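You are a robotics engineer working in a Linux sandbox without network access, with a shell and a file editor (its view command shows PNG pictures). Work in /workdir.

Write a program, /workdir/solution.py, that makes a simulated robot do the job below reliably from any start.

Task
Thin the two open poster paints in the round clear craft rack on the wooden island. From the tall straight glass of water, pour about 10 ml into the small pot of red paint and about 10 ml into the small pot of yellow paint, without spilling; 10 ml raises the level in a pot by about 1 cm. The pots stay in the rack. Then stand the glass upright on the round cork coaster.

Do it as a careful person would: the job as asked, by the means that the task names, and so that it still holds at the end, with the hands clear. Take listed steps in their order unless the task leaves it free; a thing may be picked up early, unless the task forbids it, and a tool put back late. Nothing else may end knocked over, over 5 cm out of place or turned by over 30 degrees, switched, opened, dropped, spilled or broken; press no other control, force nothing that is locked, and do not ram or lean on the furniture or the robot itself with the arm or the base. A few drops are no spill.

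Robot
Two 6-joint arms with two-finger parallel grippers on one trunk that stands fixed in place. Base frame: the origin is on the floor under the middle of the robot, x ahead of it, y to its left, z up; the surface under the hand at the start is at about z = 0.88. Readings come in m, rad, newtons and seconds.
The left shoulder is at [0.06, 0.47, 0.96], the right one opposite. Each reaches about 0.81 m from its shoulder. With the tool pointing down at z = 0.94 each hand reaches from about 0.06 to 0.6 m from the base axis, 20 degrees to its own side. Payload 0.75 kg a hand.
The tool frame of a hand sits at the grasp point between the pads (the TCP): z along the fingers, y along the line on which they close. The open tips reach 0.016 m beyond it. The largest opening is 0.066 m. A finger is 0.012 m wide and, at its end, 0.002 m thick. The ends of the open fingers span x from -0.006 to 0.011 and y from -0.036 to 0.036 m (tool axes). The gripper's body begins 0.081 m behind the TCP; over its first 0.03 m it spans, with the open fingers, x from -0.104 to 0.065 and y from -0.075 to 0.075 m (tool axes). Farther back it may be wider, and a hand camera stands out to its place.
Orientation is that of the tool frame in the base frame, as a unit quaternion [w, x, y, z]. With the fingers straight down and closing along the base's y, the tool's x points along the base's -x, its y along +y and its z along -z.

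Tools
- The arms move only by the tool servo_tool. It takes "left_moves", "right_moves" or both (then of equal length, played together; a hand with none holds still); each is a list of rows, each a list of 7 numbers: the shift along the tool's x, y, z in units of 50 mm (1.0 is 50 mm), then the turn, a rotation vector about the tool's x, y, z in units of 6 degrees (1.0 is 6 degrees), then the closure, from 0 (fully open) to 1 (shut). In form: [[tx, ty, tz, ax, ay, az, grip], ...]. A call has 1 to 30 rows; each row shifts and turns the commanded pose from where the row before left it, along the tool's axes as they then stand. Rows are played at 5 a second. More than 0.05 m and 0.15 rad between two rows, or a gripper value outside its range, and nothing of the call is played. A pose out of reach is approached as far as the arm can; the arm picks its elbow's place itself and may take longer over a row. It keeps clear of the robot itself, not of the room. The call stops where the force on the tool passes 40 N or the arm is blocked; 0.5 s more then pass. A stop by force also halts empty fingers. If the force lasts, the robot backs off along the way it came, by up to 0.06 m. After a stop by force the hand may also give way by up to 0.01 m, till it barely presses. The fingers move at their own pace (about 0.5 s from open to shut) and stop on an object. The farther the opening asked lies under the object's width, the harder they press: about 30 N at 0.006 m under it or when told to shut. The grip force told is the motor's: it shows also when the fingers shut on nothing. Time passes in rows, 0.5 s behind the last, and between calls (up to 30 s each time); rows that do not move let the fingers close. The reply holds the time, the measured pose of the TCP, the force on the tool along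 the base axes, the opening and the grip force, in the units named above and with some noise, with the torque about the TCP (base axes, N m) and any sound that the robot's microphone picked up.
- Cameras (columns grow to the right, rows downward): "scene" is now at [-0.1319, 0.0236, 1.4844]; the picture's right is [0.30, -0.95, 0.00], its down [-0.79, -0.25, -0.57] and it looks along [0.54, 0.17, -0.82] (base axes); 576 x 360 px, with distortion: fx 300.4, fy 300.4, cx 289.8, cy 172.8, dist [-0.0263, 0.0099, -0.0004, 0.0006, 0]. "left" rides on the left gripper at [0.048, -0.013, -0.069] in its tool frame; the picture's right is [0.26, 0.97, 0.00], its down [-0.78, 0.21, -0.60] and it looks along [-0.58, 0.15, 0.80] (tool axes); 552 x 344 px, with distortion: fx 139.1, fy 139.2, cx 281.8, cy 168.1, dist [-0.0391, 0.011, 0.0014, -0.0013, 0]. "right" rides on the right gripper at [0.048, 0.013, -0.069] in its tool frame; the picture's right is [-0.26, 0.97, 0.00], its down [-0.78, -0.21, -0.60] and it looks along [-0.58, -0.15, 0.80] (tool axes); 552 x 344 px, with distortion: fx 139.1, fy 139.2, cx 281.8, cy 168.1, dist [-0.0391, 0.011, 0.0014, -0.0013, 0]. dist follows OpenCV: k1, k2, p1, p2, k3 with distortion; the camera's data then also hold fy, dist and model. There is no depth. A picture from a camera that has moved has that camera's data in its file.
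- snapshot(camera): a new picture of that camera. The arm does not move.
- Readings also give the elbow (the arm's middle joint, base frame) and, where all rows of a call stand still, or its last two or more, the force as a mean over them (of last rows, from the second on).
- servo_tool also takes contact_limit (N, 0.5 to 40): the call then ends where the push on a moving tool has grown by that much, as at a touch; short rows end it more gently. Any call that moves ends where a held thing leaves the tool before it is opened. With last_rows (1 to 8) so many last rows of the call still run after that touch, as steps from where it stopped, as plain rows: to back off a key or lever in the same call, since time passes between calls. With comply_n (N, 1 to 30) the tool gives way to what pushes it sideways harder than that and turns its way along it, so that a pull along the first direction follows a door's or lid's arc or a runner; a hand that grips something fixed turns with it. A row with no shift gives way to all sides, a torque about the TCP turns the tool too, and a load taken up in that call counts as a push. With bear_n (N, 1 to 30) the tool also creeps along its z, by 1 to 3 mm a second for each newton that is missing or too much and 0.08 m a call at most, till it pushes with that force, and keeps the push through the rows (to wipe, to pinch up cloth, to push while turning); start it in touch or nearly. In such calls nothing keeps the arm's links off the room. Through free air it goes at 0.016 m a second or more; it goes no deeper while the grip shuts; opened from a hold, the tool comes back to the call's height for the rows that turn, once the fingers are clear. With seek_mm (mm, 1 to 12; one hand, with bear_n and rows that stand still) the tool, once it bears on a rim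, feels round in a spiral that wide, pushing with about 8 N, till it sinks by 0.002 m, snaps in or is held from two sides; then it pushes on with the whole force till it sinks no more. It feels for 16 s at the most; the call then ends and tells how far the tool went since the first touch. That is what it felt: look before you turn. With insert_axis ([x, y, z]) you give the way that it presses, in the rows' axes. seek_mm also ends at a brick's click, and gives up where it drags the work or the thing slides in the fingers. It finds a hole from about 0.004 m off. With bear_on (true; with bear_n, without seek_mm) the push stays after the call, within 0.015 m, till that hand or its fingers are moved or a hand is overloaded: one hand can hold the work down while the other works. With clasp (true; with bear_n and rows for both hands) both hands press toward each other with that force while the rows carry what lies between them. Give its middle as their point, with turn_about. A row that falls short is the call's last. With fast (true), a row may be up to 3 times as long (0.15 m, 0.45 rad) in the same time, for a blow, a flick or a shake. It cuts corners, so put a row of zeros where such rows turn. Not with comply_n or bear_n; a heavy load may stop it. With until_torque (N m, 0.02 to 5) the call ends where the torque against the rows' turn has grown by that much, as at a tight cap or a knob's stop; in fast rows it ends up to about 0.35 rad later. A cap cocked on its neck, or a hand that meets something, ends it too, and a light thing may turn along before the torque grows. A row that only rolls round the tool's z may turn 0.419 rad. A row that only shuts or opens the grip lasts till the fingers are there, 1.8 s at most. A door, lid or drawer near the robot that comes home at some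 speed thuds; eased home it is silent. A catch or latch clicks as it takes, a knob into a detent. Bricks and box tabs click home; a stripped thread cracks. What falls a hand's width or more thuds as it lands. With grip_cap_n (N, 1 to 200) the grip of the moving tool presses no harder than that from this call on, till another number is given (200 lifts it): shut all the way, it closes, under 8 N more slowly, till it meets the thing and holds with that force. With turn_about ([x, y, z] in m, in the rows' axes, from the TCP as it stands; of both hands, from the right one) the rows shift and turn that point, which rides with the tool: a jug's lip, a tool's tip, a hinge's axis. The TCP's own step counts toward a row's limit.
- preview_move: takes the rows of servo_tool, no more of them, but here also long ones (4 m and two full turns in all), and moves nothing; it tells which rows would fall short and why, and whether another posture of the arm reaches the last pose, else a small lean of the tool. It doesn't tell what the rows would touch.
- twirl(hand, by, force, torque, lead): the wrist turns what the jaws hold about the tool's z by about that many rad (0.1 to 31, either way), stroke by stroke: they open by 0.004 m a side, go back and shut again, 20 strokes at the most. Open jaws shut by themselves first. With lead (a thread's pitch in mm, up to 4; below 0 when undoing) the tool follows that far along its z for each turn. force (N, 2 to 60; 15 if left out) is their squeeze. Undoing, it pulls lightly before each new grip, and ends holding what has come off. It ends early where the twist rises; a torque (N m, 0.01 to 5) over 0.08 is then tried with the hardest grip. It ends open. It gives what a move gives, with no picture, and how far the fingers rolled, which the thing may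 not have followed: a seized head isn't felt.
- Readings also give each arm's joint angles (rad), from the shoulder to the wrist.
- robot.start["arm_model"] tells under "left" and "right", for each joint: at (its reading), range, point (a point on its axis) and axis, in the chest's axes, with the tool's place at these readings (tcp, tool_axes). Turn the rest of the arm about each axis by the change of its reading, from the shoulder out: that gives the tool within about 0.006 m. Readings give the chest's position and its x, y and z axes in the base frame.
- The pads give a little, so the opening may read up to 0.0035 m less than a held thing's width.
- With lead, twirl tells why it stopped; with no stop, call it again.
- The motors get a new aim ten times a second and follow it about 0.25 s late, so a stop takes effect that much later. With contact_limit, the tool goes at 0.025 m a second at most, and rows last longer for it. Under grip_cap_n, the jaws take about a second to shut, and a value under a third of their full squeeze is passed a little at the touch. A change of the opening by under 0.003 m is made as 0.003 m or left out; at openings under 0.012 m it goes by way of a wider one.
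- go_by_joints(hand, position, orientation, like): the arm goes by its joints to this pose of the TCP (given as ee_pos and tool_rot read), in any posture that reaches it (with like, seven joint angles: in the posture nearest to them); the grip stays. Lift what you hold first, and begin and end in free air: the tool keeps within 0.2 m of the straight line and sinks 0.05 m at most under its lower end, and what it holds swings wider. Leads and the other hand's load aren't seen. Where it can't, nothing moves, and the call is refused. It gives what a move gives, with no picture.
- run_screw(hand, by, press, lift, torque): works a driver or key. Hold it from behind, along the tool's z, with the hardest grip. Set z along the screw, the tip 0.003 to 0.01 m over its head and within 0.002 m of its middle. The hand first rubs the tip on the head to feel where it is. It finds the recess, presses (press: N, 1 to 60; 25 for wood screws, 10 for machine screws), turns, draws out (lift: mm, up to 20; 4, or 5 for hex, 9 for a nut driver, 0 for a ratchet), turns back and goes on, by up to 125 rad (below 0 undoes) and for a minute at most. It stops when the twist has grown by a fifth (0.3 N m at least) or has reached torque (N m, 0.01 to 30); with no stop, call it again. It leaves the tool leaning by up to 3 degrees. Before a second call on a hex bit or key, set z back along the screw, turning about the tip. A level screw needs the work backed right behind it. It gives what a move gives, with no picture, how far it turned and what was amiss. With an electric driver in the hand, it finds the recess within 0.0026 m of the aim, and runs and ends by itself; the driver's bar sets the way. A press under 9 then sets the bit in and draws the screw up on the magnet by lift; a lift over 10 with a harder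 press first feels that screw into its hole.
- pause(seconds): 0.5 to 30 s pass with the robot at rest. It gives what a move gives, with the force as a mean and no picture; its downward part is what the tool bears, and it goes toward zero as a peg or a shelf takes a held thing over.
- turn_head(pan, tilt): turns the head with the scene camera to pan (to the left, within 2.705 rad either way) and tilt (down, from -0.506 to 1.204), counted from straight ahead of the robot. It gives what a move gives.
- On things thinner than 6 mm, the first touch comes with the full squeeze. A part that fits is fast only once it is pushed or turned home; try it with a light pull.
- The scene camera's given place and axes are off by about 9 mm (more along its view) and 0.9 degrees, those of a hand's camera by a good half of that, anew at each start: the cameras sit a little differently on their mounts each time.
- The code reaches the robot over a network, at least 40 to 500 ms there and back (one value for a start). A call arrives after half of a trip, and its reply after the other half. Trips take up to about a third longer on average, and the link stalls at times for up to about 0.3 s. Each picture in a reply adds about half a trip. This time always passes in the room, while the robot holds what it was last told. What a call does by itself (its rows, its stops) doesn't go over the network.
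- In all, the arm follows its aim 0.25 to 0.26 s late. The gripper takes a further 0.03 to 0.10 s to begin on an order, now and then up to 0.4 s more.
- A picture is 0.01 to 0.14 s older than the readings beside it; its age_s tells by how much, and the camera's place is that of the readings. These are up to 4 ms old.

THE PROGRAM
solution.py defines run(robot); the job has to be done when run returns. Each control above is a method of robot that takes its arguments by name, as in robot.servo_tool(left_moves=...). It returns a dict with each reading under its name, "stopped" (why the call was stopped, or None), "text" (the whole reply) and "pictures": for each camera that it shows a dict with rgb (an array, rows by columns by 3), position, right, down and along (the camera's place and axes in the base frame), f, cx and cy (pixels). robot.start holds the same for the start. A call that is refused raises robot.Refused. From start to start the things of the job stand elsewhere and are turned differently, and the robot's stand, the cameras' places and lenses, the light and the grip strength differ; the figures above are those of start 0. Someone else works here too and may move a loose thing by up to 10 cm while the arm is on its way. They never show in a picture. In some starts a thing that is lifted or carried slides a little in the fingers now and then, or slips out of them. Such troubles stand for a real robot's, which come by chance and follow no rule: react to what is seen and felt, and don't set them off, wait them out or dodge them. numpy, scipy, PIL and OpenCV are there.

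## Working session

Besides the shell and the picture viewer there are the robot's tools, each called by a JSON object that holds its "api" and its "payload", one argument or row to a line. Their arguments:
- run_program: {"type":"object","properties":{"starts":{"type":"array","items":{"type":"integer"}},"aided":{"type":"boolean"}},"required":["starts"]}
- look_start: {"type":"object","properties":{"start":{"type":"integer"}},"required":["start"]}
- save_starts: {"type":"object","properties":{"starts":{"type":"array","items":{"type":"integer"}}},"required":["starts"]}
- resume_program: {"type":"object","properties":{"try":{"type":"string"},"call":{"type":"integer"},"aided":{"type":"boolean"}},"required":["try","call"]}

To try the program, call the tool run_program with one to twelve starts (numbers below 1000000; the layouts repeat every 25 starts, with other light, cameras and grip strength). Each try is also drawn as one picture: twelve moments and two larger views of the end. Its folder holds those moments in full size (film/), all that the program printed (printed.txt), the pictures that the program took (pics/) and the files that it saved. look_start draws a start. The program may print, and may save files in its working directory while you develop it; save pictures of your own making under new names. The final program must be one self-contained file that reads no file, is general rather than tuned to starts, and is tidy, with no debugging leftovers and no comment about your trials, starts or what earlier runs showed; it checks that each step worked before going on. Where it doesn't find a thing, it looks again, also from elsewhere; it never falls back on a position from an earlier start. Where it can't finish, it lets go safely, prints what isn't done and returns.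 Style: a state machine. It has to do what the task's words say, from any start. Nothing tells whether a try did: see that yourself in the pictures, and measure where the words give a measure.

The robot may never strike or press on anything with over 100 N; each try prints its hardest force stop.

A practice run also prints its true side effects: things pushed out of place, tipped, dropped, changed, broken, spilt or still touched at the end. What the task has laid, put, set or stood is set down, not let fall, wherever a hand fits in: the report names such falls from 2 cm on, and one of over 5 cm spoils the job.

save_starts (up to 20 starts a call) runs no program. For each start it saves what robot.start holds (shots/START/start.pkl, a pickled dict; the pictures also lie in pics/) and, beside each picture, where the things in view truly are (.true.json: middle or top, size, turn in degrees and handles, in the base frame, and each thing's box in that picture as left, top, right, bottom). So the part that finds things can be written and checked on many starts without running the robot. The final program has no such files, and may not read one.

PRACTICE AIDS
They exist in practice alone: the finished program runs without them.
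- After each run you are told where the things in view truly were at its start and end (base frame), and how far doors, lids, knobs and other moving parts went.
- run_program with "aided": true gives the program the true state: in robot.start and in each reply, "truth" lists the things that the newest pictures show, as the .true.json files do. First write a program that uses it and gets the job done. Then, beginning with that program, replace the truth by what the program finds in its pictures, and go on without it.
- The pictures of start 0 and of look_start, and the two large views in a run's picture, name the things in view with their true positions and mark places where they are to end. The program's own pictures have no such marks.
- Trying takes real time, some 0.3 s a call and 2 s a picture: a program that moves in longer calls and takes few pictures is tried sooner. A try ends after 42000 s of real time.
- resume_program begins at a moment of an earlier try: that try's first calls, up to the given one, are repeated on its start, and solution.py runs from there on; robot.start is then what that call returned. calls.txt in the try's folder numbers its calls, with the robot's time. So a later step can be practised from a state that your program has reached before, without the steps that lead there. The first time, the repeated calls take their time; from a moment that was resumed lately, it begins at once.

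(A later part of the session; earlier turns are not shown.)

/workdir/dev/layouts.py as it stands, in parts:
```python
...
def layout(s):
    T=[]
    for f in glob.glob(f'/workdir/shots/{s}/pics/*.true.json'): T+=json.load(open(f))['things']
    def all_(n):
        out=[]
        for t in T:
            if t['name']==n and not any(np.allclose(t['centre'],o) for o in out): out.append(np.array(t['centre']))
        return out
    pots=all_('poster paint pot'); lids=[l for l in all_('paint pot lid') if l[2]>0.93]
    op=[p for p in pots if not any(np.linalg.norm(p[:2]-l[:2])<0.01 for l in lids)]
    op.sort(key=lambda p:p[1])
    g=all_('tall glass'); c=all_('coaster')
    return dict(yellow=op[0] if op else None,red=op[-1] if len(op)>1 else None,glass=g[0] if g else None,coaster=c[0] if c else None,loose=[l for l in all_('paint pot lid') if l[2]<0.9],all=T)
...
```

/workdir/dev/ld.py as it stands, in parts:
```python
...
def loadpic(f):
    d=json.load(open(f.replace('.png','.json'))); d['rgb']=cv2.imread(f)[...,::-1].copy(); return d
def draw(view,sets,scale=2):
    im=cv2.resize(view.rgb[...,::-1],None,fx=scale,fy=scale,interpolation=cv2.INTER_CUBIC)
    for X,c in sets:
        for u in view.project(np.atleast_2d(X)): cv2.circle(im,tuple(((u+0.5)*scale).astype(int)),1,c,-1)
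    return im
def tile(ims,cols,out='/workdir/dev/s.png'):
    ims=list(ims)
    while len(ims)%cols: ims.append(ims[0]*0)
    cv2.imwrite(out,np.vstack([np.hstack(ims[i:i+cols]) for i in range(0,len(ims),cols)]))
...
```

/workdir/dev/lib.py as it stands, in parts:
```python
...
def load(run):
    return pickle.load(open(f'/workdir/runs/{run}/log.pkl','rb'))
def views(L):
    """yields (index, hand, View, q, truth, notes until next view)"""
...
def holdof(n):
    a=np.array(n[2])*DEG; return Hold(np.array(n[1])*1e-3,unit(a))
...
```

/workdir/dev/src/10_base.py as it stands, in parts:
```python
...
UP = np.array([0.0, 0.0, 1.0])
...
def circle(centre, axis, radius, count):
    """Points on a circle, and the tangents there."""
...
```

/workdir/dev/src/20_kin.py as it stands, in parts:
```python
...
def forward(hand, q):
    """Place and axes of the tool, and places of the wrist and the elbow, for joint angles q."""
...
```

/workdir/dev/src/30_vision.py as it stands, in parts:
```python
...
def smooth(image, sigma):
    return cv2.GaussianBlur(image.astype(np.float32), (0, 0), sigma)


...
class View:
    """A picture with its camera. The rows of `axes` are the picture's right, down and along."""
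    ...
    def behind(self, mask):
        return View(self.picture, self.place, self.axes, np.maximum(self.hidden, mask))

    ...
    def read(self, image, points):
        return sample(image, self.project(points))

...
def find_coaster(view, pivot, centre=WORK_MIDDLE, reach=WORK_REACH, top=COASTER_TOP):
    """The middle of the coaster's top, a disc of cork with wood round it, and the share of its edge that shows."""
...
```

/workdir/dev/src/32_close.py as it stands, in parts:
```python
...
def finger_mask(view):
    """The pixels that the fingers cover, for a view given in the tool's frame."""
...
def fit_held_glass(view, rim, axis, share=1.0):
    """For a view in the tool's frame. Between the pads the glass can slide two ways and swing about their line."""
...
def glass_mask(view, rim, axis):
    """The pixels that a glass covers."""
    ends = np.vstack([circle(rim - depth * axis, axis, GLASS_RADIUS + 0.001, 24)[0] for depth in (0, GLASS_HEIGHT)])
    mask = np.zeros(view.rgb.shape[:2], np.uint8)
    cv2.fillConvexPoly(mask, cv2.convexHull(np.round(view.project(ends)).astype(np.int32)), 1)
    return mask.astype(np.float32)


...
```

```bash
cd /workdir; cat dev/src/30_vision.py dev/src/32_close.py dev/src/50_arm.py
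```

```text
# ---------------------------------------------------------------- cameras

def sample(image, uv):
    """Values of a picture at fractional pixel places."""
    if image.ndim == 3:
        return np.stack([sample(image[..., c], uv) for c in range(image.shape[2])], -1)
    return map_coordinates(image, [uv[..., 1], uv[..., 0]], order=1, mode="nearest")


def smooth(image, sigma):
    return cv2.GaussianBlur(image.astype(np.float32), (0, 0), sigma)


def peaks(profiles, offsets):
    """Place and height of the highest point of each profile, finer than the samples."""
    i = np.clip(profiles.argmax(1), 1, len(offsets) - 2)
    a, b, c = (profiles[np.arange(len(profiles)), i + k] for k in (-1, 0, 1))
    fraction = np.clip(0.5 * (a - c) / np.minimum(a - 2 * b + c, -1e-9), -1, 1)
    return offsets[i] + (offsets[1] - offsets[0]) * fraction, b


class View:
    """A picture with its camera. The rows of `axes` are the picture's right, down and along."""

    def __init__(self, picture, place=None, axes=None, hidden=None):
        self.picture, self.rgb, self.hidden = picture, picture["rgb"], hidden
        self.place = np.array(picture["position"], float) if place is None else place
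        self.axes = np.array([picture[k] for k in ("right", "down", "along")], float) if axes is None else axes

    def moved(self, shift, rotation):
        return View(self.picture, self.place + shift, self.axes @ turn(rotation).T)

    def behind(self, mask):
        return View(self.picture, self.place, self.axes, np.maximum(self.hidden, mask))

    def project(self, points):
        p = self.picture
        d = (points - self.place) @ self.axes.T
        x, y = (np.clip(d[..., i] / np.maximum(d[..., 2], 1e-3), -2.5, 2.5) for i in (0, 1))
        k1, k2, p1, p2 = p["dist"][:4]
        r2 = x * x + y * y
        k = 1 + k1 * r2 + k2 * r2 * r2
        return np.stack([p["cx"] + p["f"] * (x * k + 2 * p1 * x * y + p2 * (r2 + 2 * x * x)),
                         p["cy"] + p["fy"] * (y * k + p1 * (r2 + 2 * y * y) + 2 * p2 * x * y)], -1)

    def shows(self, points, border=2):
        uv = self.project(points)
        inside = ((uv > border) & (uv < np.array(self.rgb.shape[1::-1]) - 1 - border)).all(-1)
        return inside if self.hidden is None else inside & (sample(self.hidden, uv) < 0.5)

    def read(self, image, points):
        return sample(image, self.project(points))

    def normals(self, points, tangents):
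        """Pixel places of points on a curve, and the curve's normals in the picture."""
        uv = self.project(points)
        t = unit(self.project(points + 1e-4 * tangents) - uv)
        return uv, np.stack([t[..., 1], -t[..., 0]], -1)


def best_spot(score, centre, reach, step):
    """The spot on a level plane round `centre` that scores highest, searched coarsely and then finely."""
    for half, spacing in ((reach, step), (step, step / 4)):
        dx, dy = (np.arange(-r, r + spacing / 2, spacing) for r in np.broadcast_to(half, 2))
        spots = centre + grid(dx, dy, [0.0])
        scores = np.concatenate([score(part) for part in np.array_split(spots, len(spots) // 2000 + 1)])
        centre = spots[scores.argmax()]
    return centre, scores.max()


def ring(radius, count=24):
    return circle(np.zeros(3), UP, radius, count)[0]


# ---------------------------------------------------------------- finding things on the table

WORK_MIDDLE, WORK_REACH = np.array([0.48, -0.05, TABLE]), (0.32, 0.48)


def paintness(rgb, colour):
    """How much each pixel has the colour of a paint, from 0 to 1."""
    r, g, b = np.moveaxis(rgb.astype(np.float32), -1, 0)
    excess = r - g - np.maximum(g - b, 0) if colour == "red" else g - b - 1.5 * np.abs(0.86 * r - g)
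    return np.clip(excess / (r + 15), 0, 1)


def paleness(view, centre=WORK_MIDDLE, reach=0.3):
    """How much paler than the table's wood each pixel is: about 0 for wood, 0.5 for cork, 1 for grey."""
    r, g, b = np.moveaxis(smooth(view.rgb, 0.7) + 6, -1, 0)
    blueness = np.log(b / r)
    spots = centre + grid(*[np.linspace(-reach, reach, 40)] * 2, [0.0])
    values = view.read(blueness, spots[view.shows(spots)])
    wood = np.median(values[values < np.percentile(values, 10) + 0.35])
    return (blueness - wood) / max(-wood, 0.5)


def find_pot(view, colour, centre, reach):
    paint = smooth(paintness(view.rgb, colour), 0.6)
    inside, outside = np.vstack([ring(0.016, 12), ring(0.008, 4)]), ring(0.027)
    outside = outside[outside @ unit(across(centre - view.place, UP)) > -0.01]
    spot, score = best_spot(lambda s: view.read(paint, s[:, None] + inside).mean(1)
                            - view.read(paint, s[:, None] + outside).mean(1),
                            at_height(centre, POT_TOP - 0.004), reach, 0.006)
    return at_height(spot, POT_TOP), score


def find_rack_yaw(view, yellow):
    """The rack's turn, from the white lids of the closed pots beside the yellow one, and how clearly they show."""
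    rgb = smooth(view.rgb, 0.6)
    white = rgb.min(2) / np.percentile(rgb.min(2), 99)
    trials = grid(np.arange(-40, 40.1, 1) * DEG, *[np.arange(-0.003, 0.0031, 0.0015)] * 2)
    lids = (RACK_LIDS - RACK_YELLOW) @ np.swapaxes(about(2, trials[:, 0]), 1, 2) + at_height(yellow, LID_TOP)
    lids[..., :2] += trials[:, None, 1:]
    contrast = view.read(white, lids[:, :, None] + ring(0.0165)) - view.read(white, lids[:, :, None] + ring(0.0225))
    scores = contrast.mean((1, 2))
    return trials[scores.argmax(), 0], scores.max()


def find_rack(view):
    """The mouths of the two open pots and the rack's turn, or None."""
    red, red_score = find_pot(view, "red", WORK_MIDDLE, WORK_REACH)
    yellow, yellow_score = find_pot(view, "yellow", red, 0.18)
    if min(red_score, yellow_score) < 0.2 or not 0.1 < norm(red - yellow) < 0.18:
        return None
    yaw, lid_score = find_rack_yaw(view, yellow)
    note("rack", red_score, yellow_score, lid_score, yaw)
    return ({"red": red, "yellow": yellow}, yaw) if lid_score > 0.1 else None


def find_glass(view, pivot, centre=WORK_MIDDLE, reach=WORK_REACH):
    """The foot of the standing glass, known by the grey water low down and the dark line of its rim, and a score."""
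    pale = np.clip(paleness(view, centre) / 0.5, 0, 1)
    light = np.log(smooth(view.rgb.mean(2), 0.6) + 20)
    rim, tangents = circle(GLASS_HEIGHT * UP, UP, RIM_RADIUS, 20)
    arc = heading(np.linspace(-1.2, 1.2, 5))

    def zone(feet, radius, low, high):
        """Paleness on the near arc, the two sides and the far arc of a piece of upright cylinder."""
        away = unit(across(feet - view.place, UP))
        frames = np.stack([away, np.cross(UP, away), np.broadcast_to(UP, away.shape)], 1)
        side = np.outer(np.linspace(0.008, 0.04, 5), UP)
        outline = np.vstack([low * UP - radius * arc, side + [0, radius, 0], side - [0, radius, 0],
                             high * UP + radius * arc])
        return view.read(pale, feet[:, None] + outline @ frames).reshape(len(feet), 4, -1).mean(2)

    def rim_line(feet):
        uv, n = view.normals(feet[:, None] + rim, tangents)
        flanks = np.minimum(sample(light, uv + 2 * n), sample(light, uv - 2 * n))
        return np.tanh((flanks - sample(light, uv)) / 0.06).mean(1)

    def score(feet):
        inside, outside = zone(feet, 0.022, 0.008, 0.038), zone(feet, 0.038, 0.0, 0.06)
        scores = 0.5 * (inside.mean(1) + inside.min(1)) - outside.mean(1)
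        scores *= view.shows(feet + 0.03 * UP) & (norm((feet - pivot)[:, :2]) > RACK_RADIUS + 0.02)
        likely = scores > 0.25
        lines = [rim_line(feet[likely] + shift) for shift in grid(*[(-0.002, 0.002)] * 2, (-0.006, 0, 0.006))]
        scores[likely] += 0.3 * np.max(lines, 0)
        return scores

    return best_spot(score, centre, reach, 0.005)


def water_shows(view, rim, axis):
    """Whether there is grey water where a glass with this rim would have it."""
    points = circle(rim - (GLASS_HEIGHT - 0.03) * axis, axis, 0.015, 12)[0]
    return np.median(view.read(paleness(view, at_height(rim, TABLE)), points)) > 0.25


def find_coaster(view, pivot, centre=WORK_MIDDLE, reach=WORK_REACH, top=COASTER_TOP):
    """The middle of the coaster's top, a disc of cork with wood round it, and the share of its edge that shows."""
    pale = smooth(paleness(view, centre), 0.7)
    cork = np.clip(pale / 0.25, 0, 1) * np.clip((0.85 - pale) / 0.2, 0, 1)
    wood = np.clip(1 - pale / 0.25, 0, 1)

    def score(spots):
        middle, edge, beyond = (spots[:, None] + ring(r, 32) for r in (0.03, 0.046, 0.055))
        fits = view.read(cork, edge) * view.read(wood, beyond) * (1 - view.read(wood, middle))
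        share = ((fits - view.read(wood, edge)) * (view.shows(beyond) & view.shows(edge))).mean(1)
        return share * (norm((spots - pivot)[:, :2]) > RACK_RADIUS + 0.02)

    return best_spot(score, at_height(centre, top), reach, 0.006)


def bare_spots(view):
    """Places where the table is bare wood all round a standing glass."""
    wood = paleness(view) < 0.2
    spots = grid(np.arange(0.2, 0.66, 0.02), np.arange(-0.36, 0.3, 0.02), [TABLE])
    around = np.vstack([ring(0.02, 6), ring(0.04, 12), ring(0.06), [[-0.085, 0, 0]]])
    points = spots[:, None] + around
    return spots[((view.read(wood.astype(np.float32), points) > 0.5) & view.shows(points)).all(1)]


# ---------------------------------------------------------------- measuring with a hand's camera

def camera_place(hand):
    """About where a hand's camera sits in the tool's frame."""
    return np.array([0.048, 0.013 * SIDE[hand], -0.069])


def finger_edges():
    """Points on those edges of the open fingers that the camera sees, and their tangents, in the tool's frame."""
    root, tip, tip_top, tip_out, back = np.array([[-22.65, 38.8, -45], [-0.95, 33, 16.75], [8.65, 33, 16.75],
                                                  [8.65, 35.85, 16.75], [16.3, 50.75, -20]]) * 1e-3
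    points, tangents = [], []
    for side in (1, -1):
        for a, b, shares in ((root, tip, np.linspace(0, 0.96, 24)), (tip, tip_top, np.linspace(0.3, 0.7, 6)),
                             (tip_out, back, np.linspace(0.1, 1, 12))):
            points.append((a + shares[:, None] * (b - a)) * [1, side, 1])
            tangents.append(np.tile(side * unit(b - a) * [1, side, 1], (len(shares), 1)))
    return np.vstack(points), np.vstack(tangents)


def fit_mount(view):
    """Corrects a view that is given in the tool's frame until the open fingers lie where the picture shows them."""
    bright = smooth(view.rgb.max(2), 0.7)
    light = np.log(bright + 20)
    points, tangents = finger_edges()
    shifts = grid(*[np.arange(-0.0144, 0.0145, 0.0012)] * 3)
    uv, n = view.normals(points[::2] - shifts[:, None], tangents[::2])
    contrast = np.clip(sample(light, uv + 2.5 * n) - sample(light, uv - 2.5 * n), -0.6, 0.6).mean(1)
    error = np.r_[shifts[contrast.argmax()] * 1e3, 0, 0, 0]

    def corrected(e):
        return view.moved(e[:3] * 1e-3, e[3:] * 1e-2)

    for width in (5, 3, 2):
        uv, n = corrected(error).normals(points, tangents)
        seen, strength = edges_along(bright, uv, n, width)
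        error = least_squares(lambda e: np.r_[((corrected(e).project(points) - seen) * n).sum(1) * (strength > 12) / 0.3,
                                              e[:3] / 5, e[3:] / 0.6], error, loss="soft_l1").x
    return corrected(error)


def finger_mask(view):
    """The pixels that the fingers cover, for a view given in the tool's frame."""
    mask = np.zeros(view.rgb.shape[:2], np.uint8)
    outline = np.array([[-40, 43, -60], [-23, 35, -45], [-1, 29.5, 17], [9, 29.5, 17], [10, 36, 17], [26, 58, -45]])
    for side in (1, -1):
        uv = view.project(outline * [1e-3, side * 1e-3, 1e-3])
        corners = [[side * 2000, uv[-1, 1]], [side * 2000, 2000], [uv[0, 0], 2000]]
        cv2.fillPoly(mask, [np.vstack([uv, corners]).astype(np.int32)], 1)
    return mask.astype(np.float32)


def edges_along(image, uv, normals, width):
    """Where the picture rises most steeply along each normal, within a width in pixels, and by how much."""
    offsets = np.linspace(-width, width, 21)
    places, step = uv[:, None] + offsets[:, None] * normals[:, None], 0.75 * normals[:, None]
    offset, strength = peaks(sample(image, places + step) - sample(image, places - step), offsets)
    return uv + offset[:, None] * normals, strength


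class Edges:
    """Which way the edges and lines of a picture run, whether they are light or dark."""

    def __init__(self, view):
        gy, gx = np.gradient(np.log(smooth(view.rgb, 0.7) + 25), axis=(0, 1))
        energy = (gx * gx + gy * gy).mean(2) + 0.025 ** 2
        self.view, self.blurred = view, {}
        self.field = np.dstack([(gx * gx - gy * gy).mean(2) / energy, (2 * gx * gy).mean(2) / energy])

    def agreement(self, points, tangents, blur):
        """From -1 to 1: how well the picture's edges run along curves, at each of their points."""
        if blur not in self.blurred:
            self.blurred[blur] = smooth(self.field, blur)
        uv, n = self.view.normals(points, tangents)
        a, b = np.moveaxis(sample(self.blurred[blur], uv), -1, 0)
        return a * (n[..., 0] ** 2 - n[..., 1] ** 2) + 2 * b * n[..., 0] * n[..., 1]


def glass_outline(eye, rims, axes, count):
    """Points and tangents of glasses as seen from `eye`: 2 * count on both edges of the rim, count on the sides."""
    rims, axes = rims[:, None], axes[:, None]
    towards = across(eye - rims, axes)
    e1, e2 = unit(towards), np.cross(axes, unit(towards))
    t = np.linspace(0, 2 * np.pi, 2 * count, endpoint=False)[:, None]
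    rim, along = rims + RIM_RADIUS * (np.cos(t) * e1 + np.sin(t) * e2), np.cos(t) * e2 - np.sin(t) * e1
    rim += 0.0008 * np.tile([1, -1], count)[:, None] * unit(np.cross(along, rim - eye))
    graze = np.minimum(RIM_RADIUS / norm(towards), 0.99)[..., None]
    outward = graze * e1 + np.repeat([1, -1], count // 2)[:, None] * np.sqrt(1 - graze ** 2) * e2
    sides = rims + RIM_RADIUS * outward - np.tile(0.008 + 0.125 * np.linspace(0, 1, count // 2) ** 1.5, 2)[:, None] * axes
    return np.concatenate([rim, sides], 1), np.concatenate([along, np.broadcast_to(axes, sides.shape)], 1)


def fit_glass(view, pose, reach, steps, spread):
    """The middle of the glass's rim, its axis, and how well the picture agrees with that outline.

    `pose` turns rows of numbers into rims and axes. The numbers are searched within `reach`
    in `steps` and then refined; `spread` tells how far from zero each is expected to lie.
    """
    edges, rng = Edges(view), np.random.default_rng(0)

    def agreement(rims, axes, blur, count):
        """A rim seen edge-on is a mere line, and to a camera that looks into the glass its sides do not show."""
        agree, sight = edges.agreement(*glass_outline(view.place, rims, axes, count), blur), view.place - rims
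        rim = agree[:, :2 * count].mean(1) * np.clip((unit(sight) * axes).sum(1) / 0.14, 0, 1)
        share = 0.35 * np.clip(2 * norm(across(sight, axes)) / GLASS_RADIUS - 2.2, 0, 1)
        return (1 - share) * rim + share * agree[:, 2 * count:].mean(1)

    def best(trials, blur, count, keep):
        parts = np.array_split(trials, len(trials) // 3000 + 1)
        scores = np.concatenate([agreement(*pose(part), blur, count) for part in parts])
        return trials[np.argsort(0.01 * ((trials / spread) ** 2).sum(1) - scores)[:keep]]

    trials = best(grid(*[np.arange(-(r // s), r // s + 1) * s for r, s in zip(reach, steps)]), 2.5, 14, 40)
    for k, (blur, keep) in enumerate(((2.0, 30), (1.5, 20), (1.2, 15), (1.2, 10), (1.2, 10), (1.2, 10))):
        trials = np.repeat(trials, 400 // len(trials), 0)
        trials = best(trials + 0.5 * 0.7 ** k * np.array(steps) * rng.normal(size=trials.shape), blur, 32, keep)
    rims, axes = pose(np.median(trials, 0)[None])
    return rims[0], axes[0], agreement(rims, axes, 1.2, 32)[0]


def fit_standing_glass(view, rim, axis, reach):
    ahead = unit(across(rim - view.place, UP))
    frame, step = np.array([ahead, np.cross(UP, ahead), UP]), 0.025 * norm(rim - view.place)
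    within = (reach, reach, min(reach, 0.025), 4 * DEG)
    return fit_glass(view, lambda x: (rim + x[:, :3] @ frame, unit(axis + x[:, 3:] @ frame[:2])),
                     within + (0,), (1.5 * step, step, step, 3 * DEG, 3 * DEG), within + (4 * DEG,))


def fit_held_glass(view, rim, axis, share=1.0):
    """For a view in the tool's frame. Between the pads the glass can slide two ways and swing about their line."""
    def pose(x):
        axes = unit(about(1, x[:, 2]) @ axis + np.outer(x[:, 3], [0, 1, 0]))
        shifts = np.column_stack([np.zeros(len(x)), x[:, 4], x[:, 1]])
        return across(rim, axis) + (rim @ axis + x[:, :1]) * axes + shifts, axes

    return fit_glass(view, pose, share * np.array([0.024, 0.012, 48 * DEG, 0, 0]),
                     (0.0015, 0.002, 2 * DEG, 1.5 * DEG, 0.001), (0.015, 0.005, 30 * DEG, 2 * DEG, 0.0015))


def glass_mask(view, rim, axis):
    """The pixels that a glass covers."""
    ends = np.vstack([circle(rim - depth * axis, axis, GLASS_RADIUS + 0.001, 24)[0] for depth in (0, GLASS_HEIGHT)])
    mask = np.zeros(view.rgb.shape[:2], np.uint8)
    cv2.fillConvexPoly(mask, cv2.convexHull(np.round(view.project(ends)).astype(np.int32)), 1)
    return mask.astype(np.float32)


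def pot_outline(eye, mouth, axis):
    """A pot as seen from `eye`: points on its outline and on the near edge of its mouth, with outward normals."""
    height = (eye - mouth) @ axis
    towards = across(eye - mouth, axis)
    distance = norm(towards)

    def radial(angles):
        return np.outer(np.cos(angles), towards / distance) + np.outer(np.sin(angles), np.cross(axis, towards) / distance)

    angles = np.linspace(0.9, 2 * np.pi - 0.9, 36)
    bulge, slope = POT_RADIUS - POT_NECK, np.full(len(angles), 0.5)
    for _ in range(6):
        radius, drop = POT_NECK + bulge * np.cos(slope), POT_SHOULDER * (1 - np.sin(slope))
        slope = np.arctan2(POT_SHOULDER * np.maximum(radius - distance * np.cos(angles), 0), bulge * (height + drop))
    shoulder_points = radius[:, None] * radial(angles) - np.outer(drop, axis)
    shoulder_normals = unit(POT_SHOULDER * np.cos(slope)[:, None] * radial(angles) + np.outer(bulge * np.sin(slope), axis))
    sides = radial(np.repeat([1, -1], 5) * np.arccos(min(POT_RADIUS / distance, 1)))
    side_points = POT_RADIUS * sides - np.outer(np.tile(np.linspace(POT_SHOULDER, 0.03, 5), 2), axis)
    edge = radial(np.linspace(1.4, 2 * np.pi - 1.4, 20))
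    points = mouth + np.vstack([shoulder_points, side_points, POT_MOUTH * edge])
    tangents = np.vstack([np.cross(np.vstack([shoulder_normals, sides]), points[:46] - eye), np.cross(edge, axis)])
    return points, unit(tangents), np.r_[slope > 0.02, np.ones(30)]


def fit_pot(view, colour, mouth, up, reach=0.0):
    """Middle of a pot's mouth, the pot's axis, and the share of its outline that was seen."""
    paint = smooth(paintness(view.rgb, colour), 0.6)
    light = np.log(smooth(view.rgb[..., 0], 0.6) + 15)
    outer = slice(0, 46)

    def outline(middle, axis):
        points, tangents, weight = pot_outline(view.place, middle, axis)
        uv, n = view.normals(points, tangents)
        return points, uv, n * np.sign(((uv - view.project(middle)) * n).sum(1, keepdims=True)), weight

    for half in (reach, reach / 5) if reach else ():
        points, _, n, weight = outline(mouth, up)
        shifts = grid(*[np.linspace(-half, half, 21)] * 3)
        uv = view.project(points[outer] + shifts[:, None])
        contrast = sample(paint, uv - 2.5 * n[outer]) - sample(paint, uv + 2.5 * n[outer])
        mouth = mouth + shifts[(contrast @ weight[outer]).argmax()]

    def pose(x):
        return mouth + x[:3] * 1e-3, unit(up + np.r_[x[3:] * 1e-2, 0])

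    def misses(x):
        return ((view.project(pot_outline(view.place, *pose(x))[0]) - seen) * n).sum(1)

    x = np.zeros(5)
    for width in (4, 2.5, 2):
        points, uv, n, weight = outline(*pose(x))
        seen, strength = edges_along(light, uv, n, width)
        seen[outer], strength[outer] = edges_along(-paint, uv[outer], n[outer], width)
        weight = weight * (strength > 0.13) * view.shows(points, width)
        x = least_squares(lambda x: np.r_[misses(x) * weight / 0.4, x[3:] / 3], x, loss="soft_l1").x
    return (*pose(x), (weight * (np.abs(misses(x)) < 1)).mean())


# ---------------------------------------------------------------- moving an arm

class Arm:
    """One arm with its camera.

    The joints are soft and stick: each stays anywhere in a band round its aim and is dragged
    along by the band's edge. The bands' middles are learnt from the readings, and aims are set off by them.
    """

    HALF_BAND = np.array([3.5, 13, 5, 4, 4, 5]) * 1e-3

    def __init__(self, robot, hand):
        self.robot, self.hand = robot, hand
        self.grip, self.sag = 0.0, np.zeros(6)
        self.read(robot.start)
        self.aim = self.q
        seen = View(robot.start["pictures"][hand])
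        self.mount = View(seen.picture, (seen.place - self.place) @ self.axes, seen.axes @ self.axes)
        self.fingers, self.calibrated = None, False

    def read(self, reply):
        self.time = reply["t"]
        self.q = np.delete(np.array(reply[self.hand + "_joint angles"], float), 2)
        self.place, self.axes = forward(self.hand, self.q)[:2]
        self.gap = reply[self.hand + "_finger_gap"]

    def solve(self, place, axes):
        """The posture for a tool pose that is nearest to the present one."""
        postures = [inverse(self.hand, place, axes, flip)[0] for flip in (1, -1)]
        postures = [self.q + (q - self.q + np.pi) % (2 * np.pi) - np.pi for q in postures]
        return min(postures, key=lambda q: np.abs(q - self.q).sum())

    def play(self, aims):
        """Sends up to 30 aims as rows of the servo tool."""
        before = self.q
        places, axes = forward(self.hand, np.vstack([self.aim, aims]))[:2]
        shifts = np.einsum("nji,nj->ni", axes[:-1], np.diff(places, axis=0))
        turns = turn_vector(np.swapaxes(axes[:-1], 1, 2) @ axes[1:])
        rows = np.column_stack([shifts / 0.05, turns / (6 * DEG), np.full(len(aims), self.grip)])
        reply = self.robot.servo_tool(**{self.hand + "_moves": rows.tolist()})
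        self.read(reply)
        self.aim = self.solve(places[-1], axes[-1])
        note("play", self.hand, len(aims), self.q, (self.q - self.aim) * 1e3, self.gap, reply["stopped"])
        if reply["stopped"] or norm(self.place - places[-1]) > 0.06 or norm(turn_vector(self.axes.T @ axes[-1])) > 0.2:
            self.aim = self.q if reply["stopped"] else self.aim
            raise Trouble(f"the {self.hand} arm was stopped ({reply['stopped'] or 'it fell behind its aim'})")
        lag, moved = self.q - self.aim, np.sign(self.q - before) * (np.abs(self.q - before) > 0.0025)
        still = np.clip(self.sag, lag - self.HALF_BAND, lag + self.HALF_BAND)
        self.sag = np.clip(np.where(moved, lag + moved * self.HALF_BAND, still), -0.06, 0.06)

    def follow(self, posture_at, pace):
        """Moves along a path given as a function of 0..1, starting and ending gently. Pace 1 is a brisk move.

        Joints that are to move take up their play in the first row.
        """
        q = posture_at(np.linspace(0, 1, 21))
        if ((q[-1] < JOINT_LOW + 0.03) | (q[-1] > JOINT_HIGH - 0.03)).any():
            raise Trouble(f"the {self.hand} arm would run into a joint's stop")
        places, axes = forward(self.hand, q)[:2]
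        need = max(norm(np.diff(places, axis=0)).max() / 0.03, np.abs(np.diff(q, axis=0)).max() / 0.13,
                   norm(turn_vector(np.swapaxes(axes[:-1], 1, 2) @ axes[1:])).max() / 0.11) * 20 * 1.5 / pace
        pieces = int(need // 30) + 1
        s = np.linspace(0, 1, max(3, int(np.ceil(need / pieces))) + 1)[1:]
        for piece in range(pieces):
            path = posture_at((piece + s * s * (3 - 2 * s)) / pieces)
            way = path[-1] - self.q
            lag = np.where(np.abs(way) > 0.002, self.sag - np.sign(way) * self.HALF_BAND, self.q - self.aim)
            self.play(path - np.clip(lag, -0.07, 0.07))

    def travel(self, route, pace=1.0):
        """Goes through postures on straight lines in joint space."""
        for goal in route:
            start = self.q
            self.follow(lambda s: start + np.outer(s, goal - start), pace)
            if np.abs(self.q - goal).max() > 0.4:
                raise Trouble(f"the {self.hand} wrist took another posture than planned")

    def glide(self, place, axes, pace=0.3):
        """Moves the tool to a pose on a straight line."""
        start, start_axes, rotation = self.place, self.axes, turn_vector(self.axes.T @ axes)
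        self.follow(lambda shares: np.array([self.solve(start + s * (place - start), start_axes @ turn(s * rotation))
                                             for s in shares]), pace)

    def settle(self, place, axes, tries=3, pace=0.3):
        """Glides to a pose and corrects what the joints leave over."""
        for _ in range(tries):
            if norm(self.place - place) < 0.0015 and norm(turn_vector(self.axes.T @ axes)) < 0.015:
                break
            self.glide(place, axes, pace)

    def roll(self, angle):
        """Turns the last joint alone, as quickly as the rows allow."""
        count = int(np.ceil(abs(angle) / 0.14))
        self.play(self.aim + np.outer(np.arange(1, count + 1) / count, [0, 0, 0, 0, 0, SIDE[self.hand] * angle]))

    def set_grip(self, closure):
        self.grip = closure
        self.play(np.tile(self.aim, (4, 1)))

    def in_tool(self, view):
        return View(view.picture, self.mount.place, self.mount.axes)

    def look(self):
        """A new picture of the hand's camera. The first one, with open fingers, corrects the camera's mount."""
        picture = self.robot.snapshot(camera=self.hand)["pictures"][self.hand]
        if not self.calibrated:
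            self.mount, self.calibrated = fit_mount(View(picture, self.mount.place, self.mount.axes)), True
            self.fingers = finger_mask(self.mount)
            note("mount", self.hand, self.mount.place * 1e3)
        return View(picture, self.place + self.axes @ self.mount.place, self.mount.axes @ self.axes.T, self.fingers)
```

```bash
cd /workdir; cat dev/sub.py dev/lib.py dev/ev.py dev/show.py; ls runs 2>/dev/null | tail -20; ls
```

```text
def sub(f,a,b,n=1):
    f='/workdir/dev/src/'+f if not f.startswith('/') else f
    s=open(f).read(); assert s.count(a)>=1,(f,a); assert n==0 or s.count(a)==n,(f,a,s.count(a)); open(f,'w').write(s.replace(a,b))
def cut(f,start,end,new):
    f='/workdir/dev/src/'+f if not f.startswith('/') else f
    s=open(f).read(); i=s.index(start); j=s.index(end,i+1) if end else len(s); open(f,'w').write(s[:i]+new+s[j:])
B,K,V,C,P,A,J='10_base.py','20_kin.py','30_vision.py','32_close.py','40_plan.py','50_arm.py','60_job.py'
exec(open('/workdir/dev/ld.py').read())
def load(run):
    return pickle.load(open(f'/workdir/runs/{run}/log.pkl','rb'))
def views(L):
    """yields (index, hand, View, q, truth, notes until next view)"""
    out=[]
    for i,e in enumerate(L):
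        if e[0]=='view':
            j=i-1
            while L[j][0]!='snapshot': j-=1
            rep=L[j][2]; notes=[]
            for f in L[i+1:]:
                if f[0]=='note': notes.append(f[1])
                else: break
            out.append((i+1,e[1],View(rep['pictures'][e[1]],e[2],e[3]),e[4],rep.get('truth',[]),notes))
    return out
def holdof(n):
    a=np.array(n[2])*DEG; return Hold(np.array(n[1])*1e-3,unit(a))
def crop(v,sets,box,scale,label):
    x0,y0,x1,y1=box; im=draw(v,sets,scale)[int(y0*scale):int(y1*scale),int(x0*scale):int(x1*scale)].copy(); cv2.putText(im,label,(3,16),0,.6,(0,0,255),2); return im
exec(open('/workdir/dev/lib.py').read())
if __name__=='__main__':
    L=load(sys.argv[1]); lo,hi=(int(x) for x in sys.argv[2:4]) if len(sys.argv)>3 else (0,1e9); ims=[]
    for i,h,v,q,T,N in views(L):
        if not lo<=i<=hi: continue
        p,R=forward(h,q)[:2]; g=[t for t in T if t['name']=='tall glass']; H=[n for n in N if n[0]=='hold']; sets=[]
        s='%4d %s '%(i,h[0])
        if H:
            hd=holdof(H[-1]); ax=R@hd.axis; c=p+R@hd.rim-0.075*ax; sets.append((circle(p+R@hd.rim,ax,RIM_RADIUS,40)[0],(0,255,0)))
            s+='rim %s ax %s seen %.2f tilt %.1f'%(hd.rim*1e3,hd.axis/DEG,H[-1][3],angle_between(ax,UP)/DEG)
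            if g: s+=' true %d dc %s'%(g[0]['tilt'],(c-g[0]['centre'])*1e3)
        for n in N:
            if n[0]=='pot':
                P=[np.array(t['centre']) for t in T if t['name']=='poster paint pot']; m=np.array(n[2])*1e-3
                if P: s+=' pot %s %.2f'%((m-min(P,key=lambda x:norm(x-m))-[0,0,0.024])*1e3,n[4])
                sets.append((circle(m,UP,POT_MOUTH,24)[0],(255,0,0)))
            if n[0]=='rim':
                m=np.array(n[1])*1e-3; s+='standing seen %.2f'%n[3]; sets.append((circle(m,unit(np.r_[np.array(n[2])*DEG,1]),RIM_RADIUS,40)[0],(0,255,0)))
                if g: s+=' dc %s'%((m-0.075*UP-g[0]['centre'])*1e3)
        print(s); im=draw(v,sets,2); cv2.putText(im,str(i),(5,30),0,1,(0,0,255),2); ims.append(im)
    if len(ims)<=9: tile([cv2.resize(m,None,fx=.6,fy=.6,interpolation=cv2.INTER_AREA) for m in ims] if len(ims)>2 else ims,2 if len(ims)<=6 else 3)
exec(open('/workdir/dev/lib.py').read())
if __name__=='__main__':
    L=load(sys.argv[1]); cols,scale=int(sys.argv[2]),float(sys.argv[3]); box=eval(sys.argv[4]); want=[int(x) for x in sys.argv[5:]]; ims=[]
    for i,h,v,q,T,N in views(L):
        if i not in want: continue
        p,R=forward(h,q)[:2]; sets=[]
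        for n in N:
            if n[0]=='hold': hd=holdof(n); sets=[(circle(p+R@hd.rim,R@hd.axis,RIM_RADIUS,24)[0],(0,255,0))]
            if n[0]=='pot': sets.append((circle(np.array(n[2])*1e-3,UP,POT_MOUTH,16)[0],(255,0,0)))
            if n[0]=='rim': sets.append((circle(np.array(n[1])*1e-3,unit(np.r_[np.array(n[2])*DEG,1]),RIM_RADIUS,24)[0],(0,255,0)))
            if n[0]=='coaster': sets.append((circle(np.array(n[1])*1e-3,UP,COASTER_RADIUS,24)[0],(255,0,255)))
        ims.append(crop(v,sets,box,scale,str(i)))
    tile(ims,cols)
005_start14
005_start17
005_start3
005_start4
005_start6
005_start9
006_start9
007_start9
008_start9
009_start9
010_start14
010_start16
010_start9
011_start9
012_start9
013_start9
014_start9
015_start9
016_start0
016_start9
dev
pics
runs
shots
solution.py
start0
```

```bash
cd /workdir; cat dev/ld.py; grep -n "coaster\|STATE" runs/016_start0/say.txt | cut -c1-140 | tail -22
```

```text
import sys,time,pickle,json,glob; sys.path.insert(0,'/workdir/dev')
for _f in sorted(glob.glob('/workdir/dev/src/[1-5]*.py')): exec(open(_f).read())
from layouts import layout
np.set_printoptions(precision=1,suppress=True,linewidth=200)
def loadpic(f):
    d=json.load(open(f.replace('.png','.json'))); d['rgb']=cv2.imread(f)[...,::-1].copy(); return d
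def draw(view,sets,scale=2):
    im=cv2.resize(view.rgb[...,::-1],None,fx=scale,fy=scale,interpolation=cv2.INTER_CUBIC)
    for X,c in sets:
        for u in view.project(np.atleast_2d(X)): cv2.circle(im,tuple(((u+0.5)*scale).astype(int)),1,c,-1)
    return im
def tile(ims,cols,out='/workdir/dev/s.png'):
    ims=list(ims)
    while len(ims)%cols: ims.append(ims[0]*0)
    cv2.imwrite(out,np.vstack([np.hstack(ims[i:i+cols]) for i in range(0,len(ims),cols)]))
def note(*a): pass
250: 269.1  365 #457 STATE aim
262: 276.4  378 #478 STATE recover
264: 276.4  379 #482 STATE choose
265: 276.4  379 #483 STATE aim
294: 294.7  413 #533 STATE pour
299: 300.9  422 #543 STATE choose
300: 300.9  422 #544 STATE set_on_coaster
306: 310.6  439 #555 coaster [556.459 -33.686 883.869] 0.256
307: 310.6  439 #556 STATE set_on_coaster
311: 313.4  443 #563 coaster [566.959  65.314 883.869] 0.264
312: 313.4  443 #564 STATE set_on_coaster
313: 313.4  443 #565 STATE recover
315: 313.4  444 #569 STATE choose
316: 313.4  444 #570 STATE set_on_coaster
317: 313.4  444 #571 STATE recover
319: 313.4  445 #575 STATE choose
320: 313.4  445 #576 STATE set_on_coaster
321: 313.4  445 #577 STATE recover
323: 313.4  446 #581 STATE choose
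324: 313.4  446 #582 STATE set_on_coaster
325: 313.4  446 #583 STATE give_up
343: 335.6  482 #615 STATE finish
```

```bash
cd /workdir; cat > dev/ctest.py <<'E'
exec(open('/workdir/dev/lib.py').read())
L=load('016_start0'); ims=[]
for i,h,v,q,T,N in views(L):
    if not 545<i<610: continue
    p,R=forward(h,q)[:2]; H=[n for n in N if n[0]=='hold']
    if not H: continue
    hd=holdof(H[-1]); tv=View(v.picture,(v.place-p)@R,v.axes@R)
    rim,ax,s=fit_held_glass(tv,*hd)
    vv=View(v.picture,v.place,v.axes,finger_mask(tv)).behind(glass_mask(tv,rim,ax))
    co=[np.array(t['centre']) for t in T if 'coaster' in t['name']]
    foot=p+R@(rim-0.15*ax)
    spot,sc=find_coaster(vv,np.array([9,9,0]),foot,0.12,0.884)
    print(i,s,foot*1e3,spot*1e3,sc,co and co[0]*1e3)
    im=draw(v,[(circle(spot,UP,0.05,40)[0],(255,0,255))],1.5); m=cv2.resize(vv.hidden,None,fx=1.5,fy=1.5); im[m>0.5]=im[m>0.5]*0.8; ims.append(im)
tile(ims[:4],2)
E
python dev/ctest.py
```

```text
553 0.6374520077460362 [ 520.3 -133.5  992.7] [466.3 -82.5 884. ] 0.09500569 [ 522. -134.  883.]
561 0.6375293991835822 [554.4 -30.2 979.9] [ 518.4 -120.2  884. ] 0.13381994 [ 522. -134.  883.]
567 0.6384915563180953 [554.5 -30.4 980. ] [ 518.5 -120.4  884. ] 0.13939025 [ 522. -134.  883.]
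573 0.6389774881107273 [554.5 -30.7 980. ] [ 518.5 -120.7  884. ] 0.13532475 [ 522. -134.  883.]
579 0.6411857344934608 [554.4 -30.6 980. ] [ 518.4 -120.6  884. ] 0.15028745 [ 522. -134.  883.]
588 0.5818836707603672 [406.4 -58.9 973.7] [ 512.9 -129.4  884. ] 0.33164537 [ 522. -134.  883.]
```

View /workdir/dev/s.png

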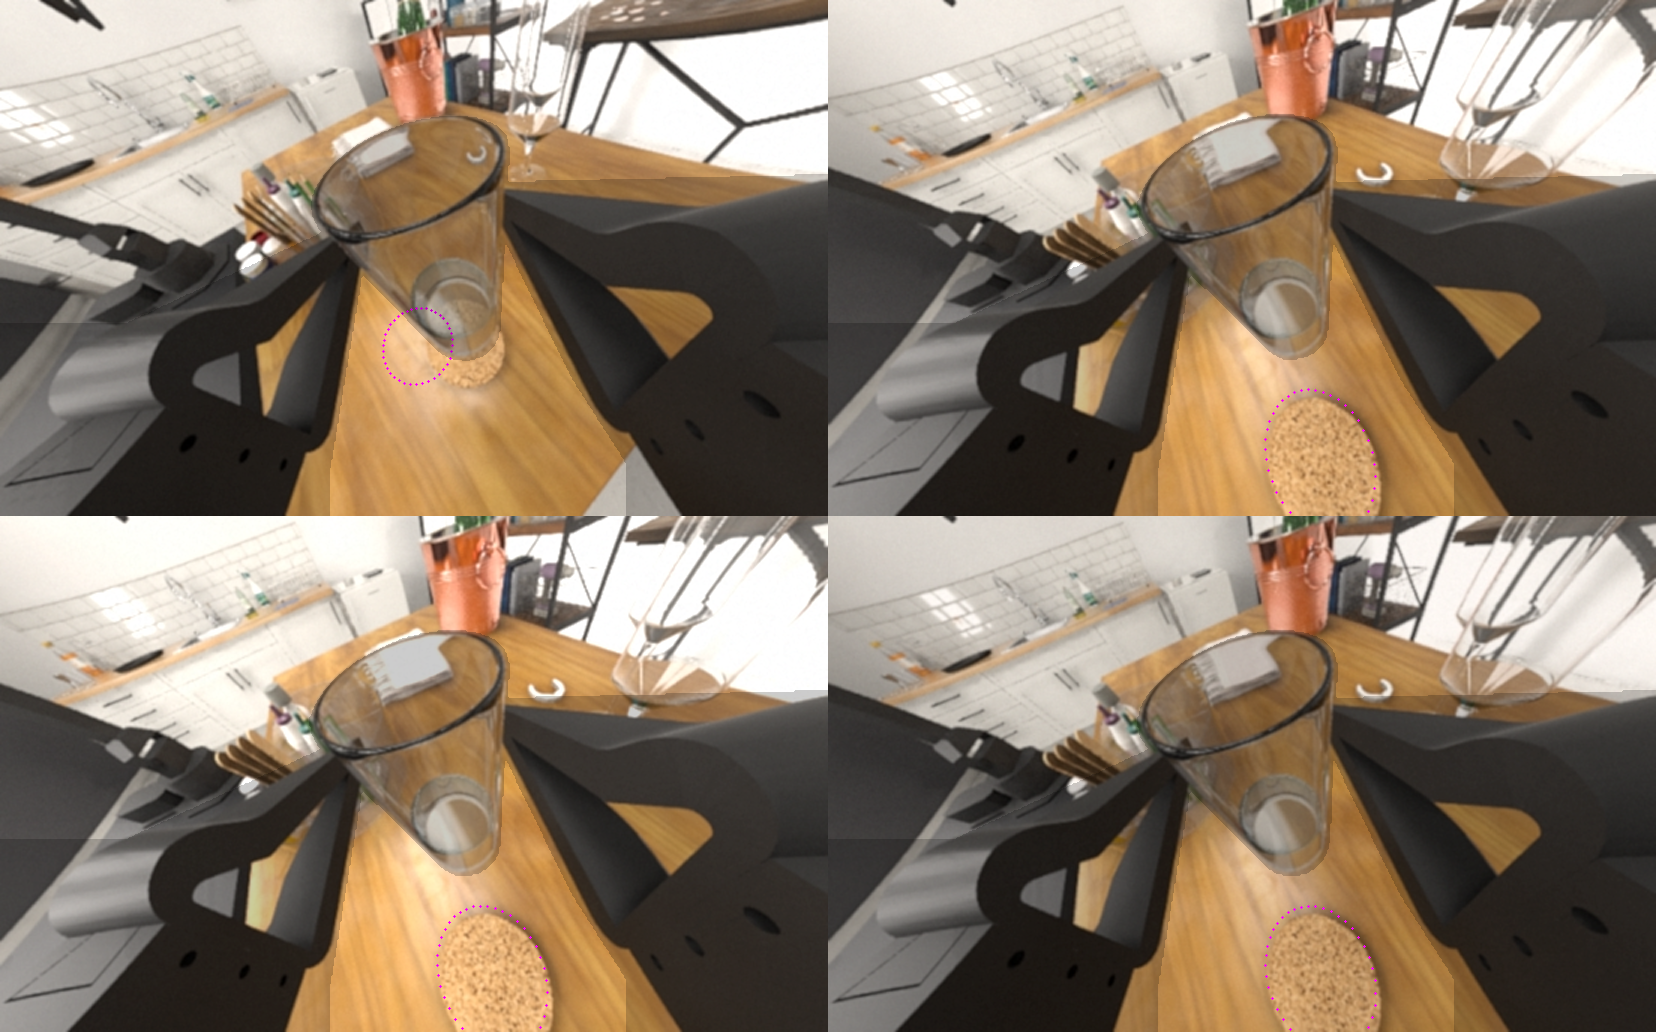

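```bash
cd /workdir; ls shots/0 shots/0/pics; cat > dev/ctest2.py <<'E'
exec(open('/workdir/dev/lib.py').read())
def grain(view):
    light=np.log(view.rgb.astype(np.float32).sum(2)+40)
    gy,gx=np.gradient(smooth(light,0.6))
    a,b,c=(smooth(x,1.6) for x in (gx*gx,gx*gy,gy*gy))
    return np.sqrt(np.maximum((a+c)/2-np.sqrt(((a-c)/2)**2+b*b),0))
ims=[]
L=load('016_start0')
for i,h,v,q,T,N in views(L):
    if i in (553,561,588): ims.append((v.rgb,grain(v)))
for s in range(25):
    for h in ('right','left'):
        f=glob.glob(f'/workdir/shots/{s}/pics/*_{h}.png')[0]; T=json.load(open(f.replace('.png','.true.json')))
        T=T['things'] if isinstance(T,dict) else T
        if any('coaster' in t['name'] for t in T) and len(ims)<6 and h=='right':
            v=View(loadpic(f)); ims.append((v.rgb,grain(v)))
tile([x for r,g in ims for x in (r[...,::-1],cv2.cvtColor(np.clip(g*255/0.02,0,255).astype(np.uint8),cv2.COLOR_GRAY2BGR))],4)
E
python dev/ctest2.py
```

```text
shots/0:
pics
start.pkl

shots/0/pics:
000_left.json
000_left.png
000_left.true.json
000_right.json
000_right.png
000_right.true.json
000_scene.json
000_scene.png
000_scene.true.json
```

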